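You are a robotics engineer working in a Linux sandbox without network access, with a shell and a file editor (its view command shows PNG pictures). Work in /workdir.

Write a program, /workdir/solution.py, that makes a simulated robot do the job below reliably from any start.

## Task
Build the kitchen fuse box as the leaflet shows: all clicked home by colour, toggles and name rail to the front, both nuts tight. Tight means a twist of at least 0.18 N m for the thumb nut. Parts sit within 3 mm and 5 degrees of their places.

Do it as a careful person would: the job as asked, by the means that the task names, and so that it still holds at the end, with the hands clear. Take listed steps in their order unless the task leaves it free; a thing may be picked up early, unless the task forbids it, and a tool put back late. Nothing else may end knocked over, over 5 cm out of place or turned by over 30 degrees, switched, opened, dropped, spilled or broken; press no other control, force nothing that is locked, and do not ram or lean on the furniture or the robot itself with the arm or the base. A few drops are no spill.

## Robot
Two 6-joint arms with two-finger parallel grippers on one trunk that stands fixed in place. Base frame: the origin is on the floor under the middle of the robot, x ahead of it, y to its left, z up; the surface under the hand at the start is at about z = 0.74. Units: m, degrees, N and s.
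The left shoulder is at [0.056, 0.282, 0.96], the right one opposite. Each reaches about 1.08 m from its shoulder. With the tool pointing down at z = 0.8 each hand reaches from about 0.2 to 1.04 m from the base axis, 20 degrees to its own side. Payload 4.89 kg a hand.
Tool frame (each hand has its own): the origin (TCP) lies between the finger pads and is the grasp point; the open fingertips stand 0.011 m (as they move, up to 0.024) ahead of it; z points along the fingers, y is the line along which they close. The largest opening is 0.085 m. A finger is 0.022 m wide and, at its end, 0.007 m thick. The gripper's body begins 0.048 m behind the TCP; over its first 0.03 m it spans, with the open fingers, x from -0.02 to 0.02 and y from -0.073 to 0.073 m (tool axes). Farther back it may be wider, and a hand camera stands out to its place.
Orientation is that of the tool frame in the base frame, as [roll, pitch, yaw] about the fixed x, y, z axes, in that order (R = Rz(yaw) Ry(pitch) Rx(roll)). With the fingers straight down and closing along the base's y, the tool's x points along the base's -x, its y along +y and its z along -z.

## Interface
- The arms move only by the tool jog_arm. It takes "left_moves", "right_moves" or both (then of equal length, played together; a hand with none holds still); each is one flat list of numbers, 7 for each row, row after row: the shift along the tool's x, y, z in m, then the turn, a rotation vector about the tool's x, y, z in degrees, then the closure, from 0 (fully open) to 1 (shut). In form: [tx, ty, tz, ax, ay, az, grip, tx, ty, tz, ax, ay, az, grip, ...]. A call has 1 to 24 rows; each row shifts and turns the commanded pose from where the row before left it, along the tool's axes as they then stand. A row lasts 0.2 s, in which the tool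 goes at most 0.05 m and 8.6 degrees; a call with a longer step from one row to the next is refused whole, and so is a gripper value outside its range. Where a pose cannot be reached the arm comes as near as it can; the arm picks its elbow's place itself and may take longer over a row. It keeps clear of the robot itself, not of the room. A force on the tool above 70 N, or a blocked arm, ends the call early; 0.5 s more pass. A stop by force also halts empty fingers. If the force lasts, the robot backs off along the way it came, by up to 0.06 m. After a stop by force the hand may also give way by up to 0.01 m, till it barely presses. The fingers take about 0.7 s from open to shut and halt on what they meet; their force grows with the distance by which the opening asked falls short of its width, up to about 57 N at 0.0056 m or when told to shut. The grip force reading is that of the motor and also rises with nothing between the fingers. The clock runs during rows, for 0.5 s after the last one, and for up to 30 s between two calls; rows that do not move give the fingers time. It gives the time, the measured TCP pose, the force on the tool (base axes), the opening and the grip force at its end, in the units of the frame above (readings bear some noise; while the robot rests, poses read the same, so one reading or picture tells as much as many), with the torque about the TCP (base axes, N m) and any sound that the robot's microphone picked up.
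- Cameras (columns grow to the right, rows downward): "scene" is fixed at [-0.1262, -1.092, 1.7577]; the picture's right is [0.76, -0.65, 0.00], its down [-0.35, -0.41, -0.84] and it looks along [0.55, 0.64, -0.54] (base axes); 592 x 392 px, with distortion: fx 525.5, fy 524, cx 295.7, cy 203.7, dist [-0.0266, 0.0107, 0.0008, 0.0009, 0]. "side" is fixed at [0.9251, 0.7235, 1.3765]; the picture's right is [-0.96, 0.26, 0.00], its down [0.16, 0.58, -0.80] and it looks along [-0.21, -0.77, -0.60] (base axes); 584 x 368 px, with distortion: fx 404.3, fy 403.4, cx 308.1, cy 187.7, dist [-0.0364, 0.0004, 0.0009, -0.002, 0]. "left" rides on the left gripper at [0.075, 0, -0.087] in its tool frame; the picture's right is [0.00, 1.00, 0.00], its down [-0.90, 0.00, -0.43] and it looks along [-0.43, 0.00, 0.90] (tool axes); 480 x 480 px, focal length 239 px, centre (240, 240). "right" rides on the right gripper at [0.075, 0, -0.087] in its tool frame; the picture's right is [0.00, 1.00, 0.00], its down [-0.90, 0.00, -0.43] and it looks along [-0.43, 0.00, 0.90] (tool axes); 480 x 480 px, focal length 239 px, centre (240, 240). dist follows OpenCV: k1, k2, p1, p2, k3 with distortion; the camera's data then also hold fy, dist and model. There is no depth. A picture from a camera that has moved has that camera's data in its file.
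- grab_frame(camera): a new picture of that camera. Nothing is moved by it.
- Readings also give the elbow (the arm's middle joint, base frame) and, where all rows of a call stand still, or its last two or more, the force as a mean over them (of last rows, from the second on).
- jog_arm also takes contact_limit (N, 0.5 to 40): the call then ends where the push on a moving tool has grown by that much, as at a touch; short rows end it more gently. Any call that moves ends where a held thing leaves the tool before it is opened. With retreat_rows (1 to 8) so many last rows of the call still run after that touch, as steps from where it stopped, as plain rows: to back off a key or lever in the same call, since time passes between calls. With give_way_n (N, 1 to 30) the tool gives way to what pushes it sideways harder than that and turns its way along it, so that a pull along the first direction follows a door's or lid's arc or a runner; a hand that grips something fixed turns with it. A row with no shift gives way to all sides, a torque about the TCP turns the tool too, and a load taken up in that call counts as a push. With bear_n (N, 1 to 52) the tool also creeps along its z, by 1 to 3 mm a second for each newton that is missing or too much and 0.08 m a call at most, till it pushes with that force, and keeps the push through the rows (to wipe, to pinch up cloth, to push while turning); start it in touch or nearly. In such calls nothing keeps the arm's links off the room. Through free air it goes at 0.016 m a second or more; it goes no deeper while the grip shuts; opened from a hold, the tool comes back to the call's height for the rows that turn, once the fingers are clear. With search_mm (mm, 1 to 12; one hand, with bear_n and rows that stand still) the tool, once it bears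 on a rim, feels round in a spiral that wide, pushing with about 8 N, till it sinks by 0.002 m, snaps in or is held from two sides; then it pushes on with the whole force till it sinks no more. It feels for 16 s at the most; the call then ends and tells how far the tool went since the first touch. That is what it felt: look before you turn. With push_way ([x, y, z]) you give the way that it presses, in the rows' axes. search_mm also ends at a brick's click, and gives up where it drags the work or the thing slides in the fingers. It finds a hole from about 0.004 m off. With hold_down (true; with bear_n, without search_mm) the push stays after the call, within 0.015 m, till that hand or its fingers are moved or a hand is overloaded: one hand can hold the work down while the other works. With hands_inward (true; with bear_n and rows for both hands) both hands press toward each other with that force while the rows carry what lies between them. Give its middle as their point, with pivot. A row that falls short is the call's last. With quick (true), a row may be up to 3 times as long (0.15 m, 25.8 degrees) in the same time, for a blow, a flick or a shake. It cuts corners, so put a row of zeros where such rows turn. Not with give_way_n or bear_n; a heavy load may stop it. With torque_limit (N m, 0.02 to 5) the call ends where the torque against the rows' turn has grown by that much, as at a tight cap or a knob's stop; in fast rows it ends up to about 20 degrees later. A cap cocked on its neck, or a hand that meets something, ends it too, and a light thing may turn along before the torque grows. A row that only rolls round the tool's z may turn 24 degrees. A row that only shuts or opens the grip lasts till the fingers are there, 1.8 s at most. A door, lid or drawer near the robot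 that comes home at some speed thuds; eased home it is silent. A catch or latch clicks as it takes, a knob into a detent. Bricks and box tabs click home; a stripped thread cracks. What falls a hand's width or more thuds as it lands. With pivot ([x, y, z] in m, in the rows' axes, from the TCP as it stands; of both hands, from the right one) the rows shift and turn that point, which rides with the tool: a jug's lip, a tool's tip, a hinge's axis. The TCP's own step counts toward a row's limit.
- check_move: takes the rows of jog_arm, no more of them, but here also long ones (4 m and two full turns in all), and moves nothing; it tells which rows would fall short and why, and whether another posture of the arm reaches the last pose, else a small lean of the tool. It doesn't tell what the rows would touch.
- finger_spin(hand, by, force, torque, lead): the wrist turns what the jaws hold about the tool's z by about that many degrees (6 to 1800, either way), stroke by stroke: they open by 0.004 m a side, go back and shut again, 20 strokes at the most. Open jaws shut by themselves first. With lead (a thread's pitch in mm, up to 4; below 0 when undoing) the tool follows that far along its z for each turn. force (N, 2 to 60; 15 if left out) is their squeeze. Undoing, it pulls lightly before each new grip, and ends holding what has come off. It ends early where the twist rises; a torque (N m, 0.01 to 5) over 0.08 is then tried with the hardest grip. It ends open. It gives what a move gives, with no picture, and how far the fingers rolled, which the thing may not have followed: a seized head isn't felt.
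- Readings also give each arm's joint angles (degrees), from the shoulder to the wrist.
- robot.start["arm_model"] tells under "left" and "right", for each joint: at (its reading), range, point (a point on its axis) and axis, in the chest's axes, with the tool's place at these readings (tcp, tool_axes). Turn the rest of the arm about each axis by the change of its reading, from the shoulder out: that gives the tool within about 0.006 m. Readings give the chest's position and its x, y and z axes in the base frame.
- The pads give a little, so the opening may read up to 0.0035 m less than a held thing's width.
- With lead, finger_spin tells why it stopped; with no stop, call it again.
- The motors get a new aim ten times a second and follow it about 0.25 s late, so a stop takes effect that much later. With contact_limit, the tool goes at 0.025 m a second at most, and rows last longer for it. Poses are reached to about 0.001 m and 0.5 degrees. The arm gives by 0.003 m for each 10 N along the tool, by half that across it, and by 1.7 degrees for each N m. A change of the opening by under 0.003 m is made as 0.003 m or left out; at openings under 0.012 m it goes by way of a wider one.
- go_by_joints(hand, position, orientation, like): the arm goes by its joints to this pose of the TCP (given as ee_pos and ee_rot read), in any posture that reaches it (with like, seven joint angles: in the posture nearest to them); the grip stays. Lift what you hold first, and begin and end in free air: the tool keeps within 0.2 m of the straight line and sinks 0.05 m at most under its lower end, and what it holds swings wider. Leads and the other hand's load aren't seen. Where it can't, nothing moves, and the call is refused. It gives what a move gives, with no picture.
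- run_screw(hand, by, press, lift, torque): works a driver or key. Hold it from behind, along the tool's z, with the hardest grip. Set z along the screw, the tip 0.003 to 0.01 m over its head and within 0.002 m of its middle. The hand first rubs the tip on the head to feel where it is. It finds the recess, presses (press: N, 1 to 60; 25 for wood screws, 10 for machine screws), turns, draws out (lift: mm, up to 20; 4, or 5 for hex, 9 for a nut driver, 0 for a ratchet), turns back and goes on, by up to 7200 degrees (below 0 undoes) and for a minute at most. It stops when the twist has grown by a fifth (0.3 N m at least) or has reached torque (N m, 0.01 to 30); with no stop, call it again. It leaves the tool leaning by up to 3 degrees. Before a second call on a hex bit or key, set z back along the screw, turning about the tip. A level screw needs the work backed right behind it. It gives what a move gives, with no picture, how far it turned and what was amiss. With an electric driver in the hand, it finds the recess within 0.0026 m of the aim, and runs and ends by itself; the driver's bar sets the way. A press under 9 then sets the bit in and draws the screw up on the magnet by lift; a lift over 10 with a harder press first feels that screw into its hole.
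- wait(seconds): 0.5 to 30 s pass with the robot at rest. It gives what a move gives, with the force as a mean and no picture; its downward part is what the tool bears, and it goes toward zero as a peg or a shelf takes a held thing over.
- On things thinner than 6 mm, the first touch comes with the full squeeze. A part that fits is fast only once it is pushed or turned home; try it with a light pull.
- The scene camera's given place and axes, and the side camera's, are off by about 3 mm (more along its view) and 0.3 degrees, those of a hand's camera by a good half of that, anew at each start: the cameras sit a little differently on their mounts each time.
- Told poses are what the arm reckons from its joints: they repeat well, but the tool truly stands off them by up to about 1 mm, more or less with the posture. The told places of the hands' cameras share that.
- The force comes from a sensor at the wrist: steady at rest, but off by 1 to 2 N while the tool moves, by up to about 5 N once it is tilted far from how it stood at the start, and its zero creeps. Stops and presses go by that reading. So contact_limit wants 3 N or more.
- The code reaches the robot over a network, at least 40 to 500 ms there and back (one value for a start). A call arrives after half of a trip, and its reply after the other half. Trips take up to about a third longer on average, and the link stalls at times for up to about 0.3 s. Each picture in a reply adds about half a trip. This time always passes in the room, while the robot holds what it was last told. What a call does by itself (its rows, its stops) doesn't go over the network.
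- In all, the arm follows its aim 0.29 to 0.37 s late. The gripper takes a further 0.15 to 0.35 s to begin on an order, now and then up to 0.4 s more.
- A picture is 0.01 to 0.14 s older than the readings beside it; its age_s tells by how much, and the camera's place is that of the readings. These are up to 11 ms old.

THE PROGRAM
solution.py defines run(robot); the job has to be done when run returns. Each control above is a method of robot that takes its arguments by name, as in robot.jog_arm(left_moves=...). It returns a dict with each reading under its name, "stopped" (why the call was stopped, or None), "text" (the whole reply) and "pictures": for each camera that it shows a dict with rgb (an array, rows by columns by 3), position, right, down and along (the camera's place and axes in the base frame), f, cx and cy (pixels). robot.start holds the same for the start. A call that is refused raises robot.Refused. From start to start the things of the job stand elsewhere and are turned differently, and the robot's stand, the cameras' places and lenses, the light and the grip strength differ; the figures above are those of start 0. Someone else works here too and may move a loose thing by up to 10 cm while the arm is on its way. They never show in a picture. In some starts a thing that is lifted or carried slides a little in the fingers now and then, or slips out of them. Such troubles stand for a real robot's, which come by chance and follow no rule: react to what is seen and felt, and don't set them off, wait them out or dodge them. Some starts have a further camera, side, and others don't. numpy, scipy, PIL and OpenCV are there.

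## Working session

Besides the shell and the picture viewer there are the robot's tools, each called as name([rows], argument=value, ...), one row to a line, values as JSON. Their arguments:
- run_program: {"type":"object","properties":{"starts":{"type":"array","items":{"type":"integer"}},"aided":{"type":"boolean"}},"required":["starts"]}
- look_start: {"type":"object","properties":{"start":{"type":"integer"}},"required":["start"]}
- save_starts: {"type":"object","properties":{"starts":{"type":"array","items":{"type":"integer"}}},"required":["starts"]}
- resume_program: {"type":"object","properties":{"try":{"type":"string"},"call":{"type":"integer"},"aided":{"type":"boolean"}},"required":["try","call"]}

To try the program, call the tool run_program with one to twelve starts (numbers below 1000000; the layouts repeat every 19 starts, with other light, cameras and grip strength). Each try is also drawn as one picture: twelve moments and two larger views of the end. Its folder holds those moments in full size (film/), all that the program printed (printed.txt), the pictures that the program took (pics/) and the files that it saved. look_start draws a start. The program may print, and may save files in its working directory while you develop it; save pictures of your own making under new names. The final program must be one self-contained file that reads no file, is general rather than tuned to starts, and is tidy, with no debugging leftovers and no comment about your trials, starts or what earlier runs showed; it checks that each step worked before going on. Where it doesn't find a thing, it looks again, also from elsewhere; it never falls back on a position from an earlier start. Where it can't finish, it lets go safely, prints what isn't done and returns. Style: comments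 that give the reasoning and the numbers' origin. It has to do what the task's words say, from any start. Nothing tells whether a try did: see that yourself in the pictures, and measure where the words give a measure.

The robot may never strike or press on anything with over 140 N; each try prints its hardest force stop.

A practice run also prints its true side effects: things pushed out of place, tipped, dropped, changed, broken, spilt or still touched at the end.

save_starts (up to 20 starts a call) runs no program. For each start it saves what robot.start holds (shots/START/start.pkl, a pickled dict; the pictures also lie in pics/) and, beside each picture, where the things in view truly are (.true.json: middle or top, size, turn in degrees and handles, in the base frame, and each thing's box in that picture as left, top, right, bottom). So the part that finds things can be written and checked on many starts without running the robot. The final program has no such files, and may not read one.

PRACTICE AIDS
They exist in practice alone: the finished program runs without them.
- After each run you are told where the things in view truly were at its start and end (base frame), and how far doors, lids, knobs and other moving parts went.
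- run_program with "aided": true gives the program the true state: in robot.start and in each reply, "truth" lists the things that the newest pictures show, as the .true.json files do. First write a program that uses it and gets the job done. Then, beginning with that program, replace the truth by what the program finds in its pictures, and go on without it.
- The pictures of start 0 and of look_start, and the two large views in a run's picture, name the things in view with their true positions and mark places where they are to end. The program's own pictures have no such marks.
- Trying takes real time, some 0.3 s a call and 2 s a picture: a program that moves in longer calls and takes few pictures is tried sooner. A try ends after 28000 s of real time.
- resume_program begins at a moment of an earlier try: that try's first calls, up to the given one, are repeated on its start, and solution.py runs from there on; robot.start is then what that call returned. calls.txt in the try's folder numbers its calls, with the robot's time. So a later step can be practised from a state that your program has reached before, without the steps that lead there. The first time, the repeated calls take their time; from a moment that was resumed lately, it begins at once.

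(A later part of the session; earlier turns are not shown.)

```bash
cd /workdir; cat src/h_job.py
```

```text
# ---------------------------------------------------------------------------------------------------- the job

PARK = np.array((430, -620, 1090))  # for the right hand: beside the table, out of the other arm's way
# Where to look for parts, in the box's frame: the first three views cover the board, the rest also the table.
LOOKOUTS = [(250, 15), (0, 50), (-250, 25), (-270, -90), (0, -130), (250, -130),
            (200, 130), (-130, 150), (200, -270), (-200, -270)]
SIGHTS = [-Z] + [unit((x, y, -2.4)) for x, y in ((1, 0.9), (1, -0.9), (-1, 0))]  # the ways to look at a fallen part
TIGHT = 0.27  # N m: half as much again as the task asks for
PATIENCE = 3200  # s: about four minutes for each of the 13 steps


class Job:
    def __init__(self, robot):
        self.robot, self.world = robot, World()
        self.arms = [Arm(robot, side) for side in ("left", "right")]
        self.arm = self.arms[0]  # the one at work; the other is parked
        self.done = 0  # how many of the steps
        self.touched = None  # the part that the present try has come close to
        self.misjudged = set()  # the kinds of part that a close picture has shown otherwise than expected
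        self.doubted = set()  # and those that have had a second look because no hand seemed to get at them

    # ------------------------------------------------------------ getting about and looking

    def travel(self, goal, opening=None):
        arm, world = self.arm, self.world
        arm.travel(goal, world.obstacles(arm.load), opening, world.site, world.skittles(arm.load))

    def fly(self, goal):
        """Takes the empty hand to a pose, all the way above any part that may lie unseen."""
        arm = self.arm
        above = raised(arm.side, arm.tool, arm.points(), MAT + TALLEST + 18)
        if above is not None and apart(above, arm.tool)[0] > 3:
            arm.line(above, step=30)
        arm.travel(goal, self.world.obstacles(unknown=True), OPEN)

    def park(self):
        self.fly(pose(PARK * mirror(self.arm.side), DOWN))

    def use(self, arm):
        if arm is not self.arm:
            self.park()
            self.arm = arm

    def picture(self, shot=None):
        """A picture of the working hand's camera. Its first clear one with open fingers tells where that sits."""
        arm = self.arm
        shot = shot or self.robot.grab_frame(camera=arm.side)["pictures"][arm.side]
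        if arm.mount is CAMERA and arm.opening > OPEN - 1:
            arm.mount = find_mount(shot)
        picture = Picture(shot, arm.mount, arm.opening)
        arm.locate(picture.tool)
        note(self, picture)  #D
        return picture

    def look_at(self, target, distance, way=-Z):
        """A picture of a point from about that far and along about that way; None if no hand can get there."""
        obstacles = self.world.obstacles(unknown=True)
        views = [(*view_of(arm, obstacles, np.array(target, float), distance, way), arm) for arm in self.arms]
        _, tool, arm = min(views, key=lambda view: view[0] + (0 if view[2] is self.arm else 90))
        if tool is None:
            return None
        self.use(arm)
        self.fly(tool)
        return self.picture()

    def find_box(self):
        world = self.world
        targets = [(740, 0), (880, 0), (560, 0), (700, 220), (700, -220)]
        for x, y in targets if world.site is None else [world.box.frame[:2, 3]] + targets:
            picture = self.look_at((x, y, MAT), 480 if world.site is None else 380)
            if picture is not None:
                world.find_box(picture)
            if world.box.score:
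                if world.site is None:
                    world.site = world.box.frame
                return
        raise GiveUp("the box cannot be found")

    def inspect(self, place):
        """Looks at a place from several sides, for parts that have fallen or been knocked over there."""
        distance = 370 if self.world.missing()[COVER] else 270  # the cover would fill a closer picture
        pictures = [self.look_at((*place, MAT + 20), distance, way) for way in SIGHTS]
        pictures = [picture for picture in pictures if picture is not None]
        log('  inspect', apply(inverse(self.world.site), (*place, MAT))[:2], len(pictures))  #D
        if pictures:
            self.world.study(pictures, np.array(place))

    def follow_leads(self):
        for _ in range(4):
            if self.world.leads:
                self.inspect(self.world.leads.pop(0))

    def find_parts(self, kind):
        """Looks from one place after another for all that is missing, and most closely for the kind needed next."""
        world = self.world
        lookouts = apply(world.site, [(x, y, 0) for x, y in LOOKOUTS])
        if not self.done and not world.parts:
            for target in lookouts[:3]:
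                picture = self.look_at(target, 320)
                if picture is not None:
                    world.search(picture, world.parts, usual=True)
        for target in [*lookouts[3:], *lookouts[:3]]:
            self.follow_leads()
            picture = self.look_at(target, 270) if world.missing() else None
            if picture is not None:
                world.review(picture)
                world.search(picture, world.parts)
        for lost in world.missing():
            everywhere = list(lookouts[:, :2]) * (lost is kind and not world.at_hand(kind))
            for place in world.likely_places(lost, world.glimpses)[:2] + everywhere:
                if world.missing()[lost]:
                    self.inspect(place)
                    self.follow_leads()
        world.end_search(kind)

    # ------------------------------------------------------------ moving a part

    def plan(self, kind, place, unrest):
        """The next move for a step: straight to the place if a grasp allows it, else to a better start."""
        world = self.world

        def cheapest(parts, targets, box=None, skew=(0, 0)):
            moves = [best_move(self.arms, self.arm, part, targets(part), world.obstacles(part), box, unrest, skew)
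                     for part in parts]
            return min((move for move in moves if move), key=lambda move: move.cost, default=None)

        def home(part):
            return [(world.box.frame @ place @ twin, 0) for twin in part.kind.twins if twin[2, 2] > 0]

        def all_round(part, stance):
            rotations = [turn(yaw * Z) @ stance[:3, :3] for yaw in range(0, 360, 30)]
            return [frame for rotation in rotations for frame in world.free_places(part, rotation)]

        def set_down(part, count=None):
            """Poses on the bare table, each with the cost of the moves that it leaves to be made."""
            rests, targets = part.kind.rests[part.kind is BUSBAR:][:count], []  # a busbar is upright only in its rest
            middles = [pose(apply(world.site, (0, -225, TABLE)), turn(yaw * Z)) @ rests[0] for yaw in range(0, 360, 30)]
            for rest in rests:
                frames = [frame for frame in all_round(part, rest) if max(apart(frame, part.frame)) > 12]
                if frames:
                    places = np.array([apply(frame, part.kind.centre) for frame in frames])
                    # The part that is needed stays far from the table's edges; others make room for it.
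                    costs = 0.04 * np.linalg.norm(places - part.frame[:3, 3], axis=1)
                    costs += np.abs(apply(inverse(world.site), places)[:, 0]) * (0.04 if part.kind is kind else -0.08)
                    if rest is not rests[0] and part.kind is kind:
                        righting = grasps_of(kind).righting_costs(frames, middles, world.site)
                        costs += np.minimum(righting, 260 - 60 * rest[2, 2])
                    targets += zip(frames, costs)
            return targets

        def toppled(part):
            return [(frame, 100 * rank + 0.04 * apart(frame, part.frame)[0])
                    for rank, tilted in enumerate(kind.topples) for frame in all_round(part, tilted)]

        def choices():
            yield cheapest([part for part in strays if part.kind is not kind], set_down)
            wanted = [part for part in strays if part.kind is kind] or world.at_hand(kind)
            yield cheapest(wanted, home, world.box.frame)
            yield cheapest(wanted, lambda part: set_down(part, 1))
            yield cheapest(wanted, toppled)
            yield cheapest(wanted, set_down)
            for skew in SKEWS:
                yield cheapest(wanted, set_down, skew=skew)
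            if wanted and kind not in self.doubted:
                self.doubted.add(kind)
                for part in wanted:
                    world.lose(part)
                raise Changed("the %s seems to be out of reach" % kind.name)
            # Last of all, a neighbour is taken away that hems the part in or, if it is not to be seen, may lie on it.
            gaps = {other: separation(wanted[0], other) if wanted else 100 * (not other.pictures)
                    for other in world.parts if other not in wanted}
            for other in sorted(gaps, key=gaps.get):
                if gaps[other] < 100 and other.kind is not NUT:
                    yield cheapest([other], set_down)

        # What has fallen on to the box, or into the way that leads there, goes first.
        way_in = [Part(kind, world.box.frame @ shifted(place, offset), 0) for offset in np.linspace(*kind.entry[:2], 3)]
        strays = [part for part in world.parts if any(separation(part, other) < 3 for other in [world.box] + way_in)]
        move = next((move for move in choices() if move), None)
        if move is None:
            raise GiveUp(("no hand can get at the %s" if world.at_hand(kind) else "the %s cannot be found") % kind.name)
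        log(' plan', move.part.kind.name, move.arm.side, 'seat' if move.seats else 'put', move.facts, 'lean %.0f %.0f' % (lean_of(move.part.frame @ move.grasp), lean_of(move.target @ move.grasp)), 'w', move.width, move.opening, move.release, 'tip', apply(move.grasp, reach_of_tips(move.width) * Z))  #D
        return move

    def feel_way(self, goal, what):
        """Goes straight to a pose, slowly and ready to stop at a touch. One stop may be the sensor's noise."""
        for _ in range(2):
            if not self.arm.line(goal, contact_limit=6) or apart(self.arm.tool, goal)[0] < 3:
                return
            log('   touch', apart(self.arm.tool, goal)[0], self.arm.force)  #D
        raise Trouble("something is in the way " + what)

    def pick(self, move):
        self.use(move.arm)
        arm, world, part, planned = self.arm, self.world, move.part, move.part.frame
        self.travel(backed(planned @ move.approach, STANDOFF), move.opening)
        picture = self.picture()
        world.review(picture, part)
        if world.leads or part.score < SURE:
            world.search(picture, [part])
        distance, angle = apart(planned, part.frame)
        if part in world.parts and (distance > 6 or angle > 7):
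            if part.kind in self.misjudged:  # single pictures may go on disagreeing, so it gets a look from all sides
                world.lose(part)
            self.misjudged.add(part.kind)
        if world.leads or part not in world.parts or distance > 6 or angle > 7:
            raise Changed("things round the %s are not as they were seen" % part.kind.name)
        goal, self.touched = part.frame @ move.approach, part
        if distance > 1.5 or angle > 2:
            arm.line(backed(goal, STANDOFF - 15))
        self.feel_way(goal, "of the fingers")
        # 8 mm short of the width gives the full grip. If wide fingers missed and shut, their tips would come forward.
        arm.set_opening(move.width - 8 if move.width > 20 else 0)
        log('   shut', arm.opening, arm.force)  #D
        if not move.width - 3.8 < arm.opening < move.width + 2.5:
            raise Trouble("the fingers have missed the %s" % part.kind.name)
        arm.closure = 1
        # Shutting has centred the part between the pads and set it square to them.
        hold = inverse(arm.tool) @ part.frame
        hold = turned(hold, np.degrees(np.cross(hold[:3, :3] @ move.grasp[:3, 1], Y)), 15 * Z)
        arm.load, arm.width, part.pictures = part, move.width, []
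        arm.hold = shifted(hold, -apply(hold, move.grasp[:3, 3])[1] * Y)

    def lift(self):
        """Returns whether the load has come free. The first stop may be its weight."""
        arm = self.arm
        lifted = shifted(arm.tool, HOVER * Z)
        if arm.line(lifted, contact_limit=9) and arm.line(lifted, contact_limit=9):
            self.let_go(min(OPEN, arm.width + 6))
            return False
        return True

    def check_hold(self, picture):
        """Corrects the load's pose in the fingers. Returns whether it has slid."""
        arm, part = self.arm, self.arm.load
        score, _, frame = fit_held(picture, part.kind, part.frame, self.world.scene(part))
        distance, angle = apart(part.frame, frame)
        if score < 0.2:
            raise Trouble("the %s does not sit in the fingers as it did" % part.kind.name)
        arm.hold, part.frame = inverse(arm.tool) @ frame, frame
        return distance > 2.5 or angle > 4

    def let_go(self, opening):
        self.arm.load = None
        self.arm.set_opening(opening)
        self.arm.line(backed(self.arm.tool, RETREAT), step=16)

    def lower(self, goal):
        """Lowers the load toward a pose till it stands. An early touch, as after a slide, has to come twice."""
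        arm = self.arm
        for _ in range(4):
            height = arm.tool[2, 3]
            touched = arm.line(shifted(goal, -7 * Z), contact_limit=4)
            if not (touched and goal[2, 3] + 3 < arm.tool[2, 3] < height - 1.5):
                return

    def put(self, target, opening):
        """Sets the load down on the table."""
        arm, part = self.arm, self.arm.load
        self.travel(shifted(target, HOVER * Z) @ inverse(arm.hold))
        self.lower(target @ inverse(arm.hold))
        log('   put', (part.frame - target)[:3, 3], arm.force)  #D
        self.let_go(opening)
        part.frame, part.score = pose((*part.frame[:2, 3], target[2, 3]), target[:3, :3]), max(part.score, SURE)
        if not lies_flat(part.kind, target):
            self.world.lose(part)

    def press(self, forces, unloaded):
        """Pushes straight down, harder step by step till a click is heard, and takes the push off again.

        The arm gives by 0.53 mm a newton along the tool; across it, 0.2 mm a newton keep side forces small.
        """
        arm, start, ordered = self.arm, self.arm.tool, np.zeros(3)
        for force in forces:
            if arm.clicked():
                break
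            lack, along = force * Z - (arm.force - unloaded), arm.tool[:3, 2]
            step = -0.2 * lack - 0.33 * along * (along @ lack)
            if arm.shift(step):
                raise Trouble("the push was stopped")
            ordered += step
            log('   press', force, arm.force - unloaded, (arm.tool - start)[:3, 3], arm.heard)  #D
        arm.shift((arm.tool - start)[:3, 3] - ordered, step=9)

    def seat(self, move, place):
        """Brings the load into its place, with a look at both of them before each stretch of the way."""
        arm, world, part, kind = self.arm, self.world, move.part, move.part.kind
        spots = [place @ twin for twin in kind.twins]
        spot = min(spots, key=lambda spot: apart(world.box.frame @ spot, move.target)[1])

        def tool_at(offset):
            return world.box.frame @ shifted(spot, offset) @ inverse(arm.hold)

        def gap():
            return (inverse(world.box.frame) @ part.frame)[2, 3] - spot[2, 3]

        def aim(offset):
            picture = self.picture()
            world.follow_box(picture)
            if self.check_hold(picture):
                joints = joints_for(arm.side, tool_at(0))
                room = room_at(world.obstacles(part), *posture(arm.side, joints), hand_points(round(arm.opening)))
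                if not in_range(joints, 0.5) or room < 0.5:
                    raise Changed("the %s has slid too far in the fingers" % kind.name)
            for _ in range(2):
                if np.linalg.norm((tool_at(offset) - arm.tool)[:3, 3] * (1, 1, 0.2)) > 0.45:
                    self.feel_way(tool_at(offset), "of the " + kind.name)

        def draw_back():
            if arm.line(tool_at(hover), contact_limit=12):
                arm.load = None
                raise Trouble("the %s is jammed" % kind.name)

        hover = kind.entry[-1]
        self.travel(tool_at(kind.entry[0]))
        aim(kind.entry[0])
        for offset in kind.entry[1:]:
            self.feel_way(tool_at(offset), "of the " + kind.name)
        for nudge in ((0, 0, 0), (0, 0, 0), (1, 1, 0), (-1, -1, 0)):
            aim(hover + nudge)
            arm.rest()
            unloaded, arm.heard = arm.force, ""
            arm.line(tool_at(np.add(nudge, -4 * Z)), contact_limit=4)
            log('   contact', (inverse(world.box.frame) @ part.frame - spot)[:3, 3], arm.force - unloaded)  #D
            if gap() > kind.caught:
                arm.rest(bear_n=9, search_mm=3, push_way=(-arm.tool[2, :3]).tolist())
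                log('   searched', (inverse(world.box.frame) @ part.frame - spot)[:3, 3])  #D
            if gap() < kind.caught or arm.clicked():
                break
            draw_back()
        else:
            raise Trouble("the %s does not go into its place" % kind.name)
        # Cover and nuts have no catch; for the others, the task gives 5 to 45 N.
        self.press({COVER: (6, 12), NUT: (8,)}.get(kind, (14, 26, 37, 47, 56, 58)), unloaded)
        log('   gap', gap())  #D
        if kind is NUT and gap() < 2.5:
            # Its faces look alike, but wrong way up it slips over the thread, which would else stop it 6 mm up.
            draw_back()
            arm.hold, move.target, self.touched = arm.hold @ NUT.twins[1], move.target @ NUT.twins[1], None
            raise Changed("the nut has to be turned over")
        if kind is NUT:
            self.screw_down(place)
        elif not (gap() < 2.5 if kind is COVER else arm.clicked()):
            draw_back()  # the push may have shifted it in the fingers, so it needs a fresh grasp
            raise Trouble("the %s does not go home" % kind.name)
        self.let_go(move.release)
        if kind is not COVER:
            return world.build_in(part, place)
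        score, _, part.frame = fitted([self.picture()], COVER, part.frame, world.scene(part), (2, 2, 2, 1, 1, 1), 5)
        if score < 0.3 or not world.build_in_cover(part, place):
            raise Trouble("the cover does not sit right")

    def stroke(self):
        """Takes a new grip on the nut with the wrist wound back, and turns it as far as the wrist goes.

        The fingers rise by the thread's advance in between, so that they stay at one height. Returns the angle.
        """
        arm = self.arm
        sense = -1 if arm.side == "left" else 1  # how the last joint counts a turn about the tool's z

        def wrist():
            return sense * joints_for(arm.side, arm.tool)[5]

        back, loose = -166 - wrist(), 1 - 35 / OPEN
        count = int(abs(back) / 23.9) + 1
        arm.closure = 1
        arm.send([[0, 0, 0, 0, 0, 0, loose], [0, 0, -0.92, 0, 0, 0, loose],
                  *[[0, 0, 0, 0, 0, back / count, loose]] * count,
                  [0, 0, 0, 0, 0, 0, loose], [0, 0, 0, 0, 0, 0, 1], [0, 0, 0.92, 0, 0, 0, 1]])
        log('   regrip', arm.opening, arm.force, arm.torque, wrist())  #D
        if not 23 < arm.opening < 30:
            raise Trouble("the nut is not on its stud")
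        before = wrist()
        arm.send([[0, 0, 0, 0, 0, 23.7, 1]] * 14, torque_limit=0.09)
        log('   stroke', wrist() - before, arm.force, arm.torque, arm.heard)  #D
        return wrist() - before

    def screw_down(self, place):
        """Runs the nut down its stud and tightens it.

        The thread of 1 mm pitch takes six turns. Long strokes make the most of them; the robot's own finger_spin,
        which is slower but feels the twist, makes the rest. The fingertips stay 7.5 mm over the cover, which is
        above the breakers' noses and leaves them half of the nut's height at the end.
        """
        arm, world = self.arm, self.world
        axis, arm.load = apply(arm.load.frame, NUT.centre), None
        station = (*axis[:2], (world.box.frame @ place)[2, 3] + 7.5 + reach_of_tips(27))
        turned_by = 0
        for _ in range(3):
            arm.set_opening(35)
            arm.line(pose(station, turned(arm.tool, np.degrees(np.cross(arm.tool[:3, 2], -Z)), axis)[:3, :3]))
            angle = 332
            while turned_by < 1900 and angle > 300:
                angle = self.stroke()
                turned_by += angle
            reply = self.robot.finger_spin(hand=arm.side, by=540, force=30, torque=TIGHT, lead=1)
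            arm.read(reply)
            arm.closure = 1 - arm.opening / OPEN
            if "torque asked for" in reply["text"]:
                return
            turned_by += 540
        raise Trouble("the nut does not get tight")

    # ------------------------------------------------------------ the steps

    def set_aside(self, rotation):
        """Puts the load down on the bare table, turned as it was meant to be."""
        arm, part = self.arm, self.arm.load
        targets = self.world.free_places(part, rotation)
        target = next((target for target in targets if reachable(arm.side, target @ inverse(arm.hold), 0.5)), None)
        if target is None:
            raise GiveUp("there is no place to put the %s down" % part.kind.name)
        self.put(target, arm.width + 8)

    def recover(self, move):
        """Leaves the hand empty and clear of things after a trouble. What it has touched is looked for anew."""
        arm, world = self.arm, self.world
        for _ in range(3):
            with contextlib.suppress(Trouble):
                if arm.load is not None:
                    self.set_aside(move.target[:3, :3])
                elif arm.opening > 3 and self.touched is not None:
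                    self.let_go(min(arm.opening + 8, move.opening))
                break
        if arm.load is not None:
            raise GiveUp("the %s cannot be put down" % arm.load.kind.name)
        if self.touched in world.parts:
            world.lose(self.touched)

    def fit_in(self, kind, place):
        """One of the leaflet's steps. The unrest grows with each plan that fails and each trouble that comes back."""
        world, unrest, troubles = self.world, 0, set()
        for attempt in range(20):
            move = self.touched = None
            try:
                if self.arm.time > PATIENCE:
                    raise GiveUp("too much has gone wrong")
                if not world.box.score:
                    self.find_box()
                if world.leads or not world.at_hand(kind):
                    self.find_parts(kind)
                # The cover has no catch: if it has slipped into its place, it is home.
                if kind is COVER and any(world.build_in_cover(part, place) for part in world.at_hand(kind)):
                    return
                move = self.plan(kind, place, unrest)
                self.pick(move)
                if not self.lift():
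                    # Fast in its place already, it has clicked home unheard in an earlier try.
                    if move.seats and kind is not NUT and np.less(apart(move.part.frame, move.target), (3, 4)).all():
                        return world.build_in(move.part, place)
                    raise Trouble("the %s cannot be lifted" % move.part.kind.name)
                if move.seats:
                    return self.seat(move, place)
                self.put(move.target, move.release)
                unrest += 6 * (attempt > 1)
            except GiveUp:
                raise
            except Exception as trouble:  # a refused call or a fit that breaks down is met like any other trouble
                print("Trying again:", trouble)
                if not isinstance(trouble, Trouble): log('ERROR', __import__('traceback').format_exc())  #D
                log('TROUBLE', trouble)  #D
                unrest += 0 if isinstance(trouble, Changed) and str(trouble) not in troubles else 6
                troubles.add(str(trouble))
                self.recover(move)
        raise GiveUp("the %s could not be fitted" % kind.name)

    def build(self):
        for self.arm in self.arms:
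            self.picture(self.robot.start["pictures"][self.arm.side])
            if self.arm is self.arms[0]:
                self.park()
        for kind, place in STEPS:
            log('STEP', kind.name)  #D
            self.fit_in(kind, pose(place))
            self.done += 1

    def withdraw(self):
        """Gets the hand clear; what it still holds is first lowered till it stands on something."""
        arm = self.arm
        if arm.load is not None:
            height = apply(arm.load.frame, arm.load.kind.bulk.corners)[:, 2].min() - (MAT + TABLE)
            with contextlib.suppress(Trouble):
                self.lower(shifted(arm.tool, -height * Z))
            self.let_go(min(OPEN, arm.width + 8))
        self.park()


def run(robot):
    job = Job(robot)
    try:
        job.build()
        print("The fuse box is built.")
    except Exception as reason:
        log('GIVEUP', __import__('traceback').format_exc())  #D
        print("Not done: %s. Still to fit: %s." % (reason, ", ".join(kind.name for kind, _ in STEPS[job.done:])))
        job.withdraw()
```

```bash
cd /workdir; cat src/g_world.py
```

```text
# ---------------------------------------------------------------------------------------------------- what lies where

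# Till the box is found, the hands stay above everything; while a part is missing, above the tallest part.
TALLEST = 85
EVERYTHING = Shape([box((250, 1500), (-900, 900), (0, MAT + 210), "table")], spacing=500)
ANY_PART = Shape([box((-410, 410), (-390, 215), (TABLE, TALLEST), "table")], spacing=500)
BEHIND = Shape(LEAFLET, spacing=200)


class Part:
    def __init__(self, kind, frame, score):
        self.kind, self.frame, self.score = kind, frame, score
        self.pictures = []  # for a part that leans: those from which its pose was worked out


def separation(a, b):
    return b.kind.bulk.distance(apply(inverse(b.frame) @ a.frame, a.kind.bulk.edge_points)).min()


def clash(a, b):
    """Whether two parts would take up the same room."""
    def reaches_into(one, other):
        core = 0.6 * one.kind.bulk.edge_points + 0.4 * one.kind.centre
        return other.kind.bulk.distance(apply(inverse(other.frame) @ one.frame, core)).min() < -1

    distance = np.linalg.norm(apply(a.frame, a.kind.shape.middle) - apply(b.frame, b.kind.shape.middle))
    return distance < a.kind.shape.radius + b.kind.shape.radius and (reaches_into(a, b) or reaches_into(b, a))


def same_pose(kind, a, b):
    """Whether two poses of a part are within 10 mm and 20 degrees of each other, its twins considered."""
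    centre = pose(kind.centre)
    return any(np.less(apart(a @ centre, b @ twin @ centre), (10, 20)).all() for twin in kind.twins)


def level(frame):
    """The level pose on the mat that has the same place and heading."""
    return pose((*frame[:2, 3], MAT), turn(np.degrees(np.arctan2(frame[1, 0], frame[0, 0])) * Z))


class World:
    """What the pictures have told so far: the workplace, the box as far as it is built, and the loose parts."""

    def __init__(self):
        self.site = None  # the pose of the furniture, which is that of the box when first seen
        self.box = Part(BASE, None, 0)
        self.parts = []
        self.needed = collections.Counter(kind for kind, _ in STEPS)
        self.leads = []  # the places that call for a closer look
        self.inspected = []  # and those that have had one in the present search
        self.glimpses = []  # what has looked somewhat like a missing part
        self.refuted = []  # the parts that a later picture did not show where they had been seen
        self.reserves = []  # those that the present search has seen there again, but not clearly
        self.last_known = {}  # for each kind, the pose in which one was lost

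    def at_hand(self, kind):
        return [part for part in self.parts if part.kind is kind]

    def missing(self):
        return self.needed - collections.Counter(part.kind for part in self.parts)

    def has_room(self, part):
        return not any(clash(part, other) for other in self.parts)

    def note_lead(self, part):
        place = apply(part.frame, part.kind.centre)[:2]
        if all(np.linalg.norm(place - lead) > 60 for lead in self.leads):
            self.leads.append(place)

    def lose(self, part):
        self.parts.remove(part)
        self.last_known[part.kind] = part.frame
        self.note_lead(part)

    def build_in(self, part, place):
        """From now on the part belongs to the box, and helps to tell where that is."""
        solids = self.box.kind.solids + [(apply(place, corners), colour) for corners, colour in part.kind.solids]
        self.box.kind = Kind("box", solids, None, BASE.centre, [])
        self.parts.remove(part)
        self.needed[part.kind] -= 1

    def build_in_cover(self, cover, place):
        """The same for the cover, if it sits in its place within the play of its holes. Returns whether it does."""
        found = inverse(self.box.frame) @ cover.frame
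        log('   cover', (found - place)[:3, 3], turn_of(found))  #D
        sits = np.less(apart(found, place), (4.5, 3)).all()
        if sits:
            self.build_in(cover, shifted(place, (found - place)[:3, 3] * (1, 1, 0)))
        return sits

    def skittles(self, without):
        """Where breakers stand loose, in the furniture's frame."""
        return [(inverse(self.site) @ part.frame)[:2, 3] for part in self.parts
                if part.kind in BREAKERS.values() and part.frame[2, 2] > 0.9 and part is not without]

    def scene(self, *without):
        return [(WORKPLACE, self.site)] + [(p.kind.shape, p.frame) for p in [self.box] + self.parts if p not in without]

    def obstacles(self, without=None, unknown=False):
        if self.site is None:
            return Obstacles([(EVERYTHING, np.eye(4))])
        fixed = [(shape, self.site) for shape in [WORKPLACE, BEHIND] + [ANY_PART] * unknown]
        return Obstacles(fixed + [(p.kind.bulk, p.frame) for p in [self.box] + self.parts if p is not without])

    def free_places(self, part, rotation):
        """The poses on the bare table in front of the board in which a part, turned that way, is clear of all else."""
        kind = part.kind
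        corners = (kind.bulk.corners - kind.centre) @ rotation.T @ self.site[:3, :3]
        y, z = min(-225, -155 - corners[:, 1].max()), TABLE - corners[:, 2].min()
        for x in (0, -150, 150, -270, 270):
            there = Part(kind, pose(apply(self.site, (x, y, z)) - rotation @ kind.centre, rotation), 0)
            near = [other for other in self.parts if other is not part and apart(there.frame, other.frame)[0] < 380]
            gaps = (min(separation(there, other), separation(other, there)) for other in near)
            if y + corners[:, 1].min() > -375 and all(gap > 45 for gap in gaps):
                yield there.frame

    def find_box(self, picture):
        """Searches the whole picture for the box."""
        overhead, kind = Overhead(picture, (250, -550), (1250, 550), []), self.box.kind
        score, share, frame = best_of(
            fit_lying([picture], kind, frame, [(WORKPLACE, frame if self.site is None else self.site)])
            for _, frame in overhead.matches(kind, 0, 3))
        log('find_box %.2f %.2f' % (score, share), frame[:3, 3])  #D
        if score > SEEN and share > 0.6:
            self.box.frame, self.box.score = level(frame), score

    def sight_box(self, picture):
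        """Fits the box near where it was. It is loose and may have been nudged."""
        kind, scene, start = self.box.kind, self.scene(self.box), level(self.box.frame)
        seen = fitted([picture], kind, start, scene, (2.5, 2.5, 0.7, 0.15, 0.15, 1), 5)
        if seen.score < 0.5:
            wider = fit([picture], kind.shape, start, scene, (8, 8, 0.5, 0.1, 0.1, 4), 16)
            other = fitted([picture], kind, wider, scene, (3, 3, 0.7, 0.15, 0.15, 2), 5)
            seen = other if other.score > seen.score + 0.12 else seen
        log('   box %.2f %.2f' % seen[:2], (inverse(self.site) @ seen.frame)[:3, 3], turn_of(inverse(self.site) @ seen.frame))  #D
        return seen

    def follow_box(self, picture):
        """Corrects the box's pose by a picture that shows a part of it."""
        seen = self.sight_box(picture)
        if seen.score < 0.25:
            self.box.score = 0
            raise Changed("the box is not where it was")
        self.box.frame = seen.frame

    def was_refuted(self, part):
        return any(other.kind is part.kind and same_pose(part.kind, part.frame, other.frame) for other in self.refuted)

    def review(self, picture, chosen=None):
        """Corrects the pose of the chosen part, and checks that the others in the picture are where they were.

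        A part that is hidden is not doubted, nor is one that was found again where it had been missed.
        """
        for part in sorted(self.parts, key=lambda part: part is chosen):
            kind, scene, proven = part.kind, self.scene(part), self.was_refuted(part)
            score, share = agreement(picture, kind, part.frame, scene)
            if share < 0.3 or (part is not chosen and (share < 0.7 or score > 0.35 or proven)):
                continue
            if not part.pictures:
                seen = fit_lying([picture], kind, part.frame, scene, 7)
            elif part is chosen:
                part.pictures = [picture] + part.pictures[-5:]
                seen = nudged(picture, kind, fit_leaning(part.pictures, kind, part.frame, scene).frame, scene)
            else:
                seen = nudged(picture, kind, part.frame, scene)
            log('   review', part.kind.name, '%.2f %.2f' % (seen.score, share), (seen.frame - part.frame)[:3, 3], turn_of(seen.frame @ inverse(part.frame)))  #D
            # A fit that lands far off may have met the wrong edges; only the chosen part gets a second look anyway.
            if seen.score > 0.36 and (part is chosen or same_pose(kind, part.frame, seen.frame)):
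                # From afar a picture can bear a pose out, but not better it.
                if part is chosen or np.linalg.norm(part.frame[:3, 3] - picture.eye) < 350:
                    part.frame, part.score = seen.frame, max(seen.score, SEEN if part is chosen else part.score)
            elif not (proven and seen.score > 0.2):
                self.refuted.append(part)
                self.lose(part)

    def on_table(self, part):
        """The leaflet's pictures, behind the board, are not parts. Only a bar lies near enough to fall off there."""
        x, y, z = apply(inverse(self.site) @ part.frame, part.kind.centre)
        return z > TABLE - 10 and (abs(x) > 260 or y < (235 if part.kind in BARS else 200))

    def guesses(self, overhead, kind, stances, floors, count):
        """That many different poses of a kind of part whose templates match, the best first.

        A stance's later matches rank lower, or a plain one that suits any pale patch would crowd out the rest.
        """
        matches, scene, frames = [], self.scene(), []
        for stance in stances:
            own = [match for floor in floors for match in overhead.matches(kind, stance, self.needed[kind] + 2, floor)]
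            matches += [(match - 0.02 * rank, frame)
                        for rank, (match, frame) in enumerate(sorted(own, key=lambda match: -match[0])) if match > 0.45]
        for _, frame in sorted(matches, key=lambda match: -match[0])[:12 * count]:
            if len(frames) < count:
                # The cover is large enough for its match to tell its height.
                part = Part(kind, frame if kind is COVER else rested(overhead.picture, kind, frame, scene), 0)
                new = not any(same_pose(kind, part.frame, other) for other in frames)
                if new and self.on_table(part) and self.has_room(part):
                    frames.append(part.frame)
        return frames

    def short_falls(self, picture, kind, place):
        """The poses round a place in which a lost part would be if it had only dropped a little way and stayed so."""
        frame = self.last_known.get(kind)
        if frame is None or np.linalg.norm(frame[:2, 3] - place) > 100:
            return []
        offsets = itertools.product((0, -9, 9), (0, -9, 9), [0])  # as far apart as a fit reaches
        return [rested(picture, kind, shifted(frame, offset), self.scene()) for offset in offsets]

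    def accept(self, pictures, found, known=()):
        """Takes the best explanations first; each new one has to hold with the others in the scene.

        A leaning pose has more freedom to suit the pictures than a flat one, so it has to suit them better.
        """
        def merit(part):
            return part.score + 0.05 * (part in known) - 0.04 * bool(part.pictures)

        for part in sorted([*known, *found], key=merit, reverse=True):
            # Several pictures give a wrong pose of a boxy part up to 0.5.
            enough = SEEN + 0.05 * (len(pictures) > 1 and not part.kind.round)
            if part.score >= enough and self.missing()[part.kind] and self.has_room(part):
                score, share, _ = judged(pictures, part.kind, part.frame, self.scene())
                if part in known or (score > 0.42 - 0.12 * (len(pictures) > 1) and share > 0.42):
                    suspect = part not in known and part.score < SURE and self.was_refuted(part)
                    (self.reserves if suspect else self.parts).append(part)
                    if part not in known: log('   reserve' if suspect else '   found', part.kind.name, '%.2f' % part.score, apply(inverse(self.site) @ part.frame, part.kind.shape.middle), 'up', part.frame[2, :3])  #D
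        if not self.missing():
            self.leads = []

    def search(self, picture, contested=(), usual=False):
        """Looks for missing parts that lie flat, and for a better pose for those contested parts that are in doubt.

        usual: only as they are laid out for work, which is upright or, for some, on the side.
        """
        doubtful = [part for part in contested if part in self.parts and part.score < SURE and not part.pictures]
        self.parts = [part for part in self.parts if part not in doubtful]
        scene, corners, found = self.scene(), apply(self.site, [(-450, -430, 0), (450, 300, 0)]), []
        overhead = Overhead(picture, corners.min(0), corners.max(0), [] if usual else scene)
        for kind in self.missing():
            stances = range({SWITCH: 3, NEUTRAL_BAR: 2, EARTH_BAR: 2}.get(kind, 1) if usual else len(kind.rests))
            for frame in self.guesses(overhead, kind, stances, [0], 5):
                score, share, frame = fit_lying([picture], kind, frame, scene)
                # One picture cannot tell a part on top of another from that other one.
                grounded = apply(frame, kind.bulk.corners)[:, 2].min() < MAT + (15 if kind is BUSBAR else 3)
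                found.append(Part(kind, frame, score * min(1, 0.3 + share) * (share > 0.5 and grounded)))
        self.accept([picture], found, doubtful)
        for part in found:
            if part in self.parts and not steady(part.kind, part.frame, self.scene(part)):
                self.lose(part)
        self.glimpses += [part for part in found if part.score > 0.2 and part not in self.parts]

    def likely_places(self, kind, glimpses):
        """Where something like a kind of part has been glimpsed that is nothing else, the most alike first."""
        places = []
        for part in sorted(glimpses, key=lambda part: -part.score):
            place = apply(part.frame, kind.centre)[:2]
            new = all(np.linalg.norm(place - other) > 55 for other in places + self.inspected + self.leads)
            if part.kind is kind and new and self.has_room(part):
                places.append(place)
        return places

    def end_search(self, kind):
        """If the kind that is needed has turned up nowhere else, an unclear sighting of it is worth a try."""
        for part in sorted(self.reserves, key=lambda part: -part.score):
            if part.kind is kind and not self.at_hand(kind) and self.has_room(part):
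                self.parts.append(part)
        self.leads, self.inspected, self.glimpses, self.reserves = [], [], [], []

    def study(self, pictures, place):
        """Takes in pictures of a place where something has happened. A fallen part may hide or have shifted the box."""
        box = self.sight_box(pictures[0])
        if box.share > 0.6 and box.score > 0.5:
            self.box.frame = box.frame
        elif box.share > 0.6:
            self.find_box(pictures[0])
        self.review(pictures[0])
        self.search_closely(pictures, place)

    def search_closely(self, pictures, place):
        """Looks for the missing parts round a place, however they may have fallen, in pictures from several sides.

        The many ways of leaning, and then another picture's templates, are tried only while a part is in doubt.
        """
        first, last = (Overhead(pictures[i], place - 170, place + 170, self.scene()) for i in (0, -1))
        found = []
        for overhead, leaning in ((first, False), (first, True), (last, False)):
            self.parts = [part for part in self.parts if part not in found or part.score > SURE]
            scene = self.scene()
            for kind in self.missing():
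                stances = range(len(kind.rests), len(kind.stances)) if leaning else range(len(kind.rests))
                frames = self.guesses(overhead, kind, stances, (-5, 30, 75)[:3 - leaning], 16 if leaning else 10)
                if overhead is first and not leaning:
                    frames += self.short_falls(pictures[0], kind, place)
                for frame in frames:
                    score, _, frame = fit_leaning(pictures, kind, frame, scene)
                    part = Part(kind, frame, score)
                    resting = apart(frame, rested(pictures[0], kind, frame, scene))[0] < 7
                    if not (resting and lies_flat(kind, frame) and steady(kind, frame, scene)):
                        part.pictures = pictures
                    # The cover may be poised on the studs, which are too thin to count as ground.
                    if self.on_table(part) and (resting or (kind is COVER and separation(self.box, part) < 3)):
                        found.append(part)
            self.accept(pictures, [part for part in found if part not in self.parts])
        self.inspected.append(place)
        for kind in self.missing():  # what looks promising gets a look of its own
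            for lead in self.likely_places(kind, [part for part in found if part.score > 0.33])[:1]:
                self.leads.append(lead)
```

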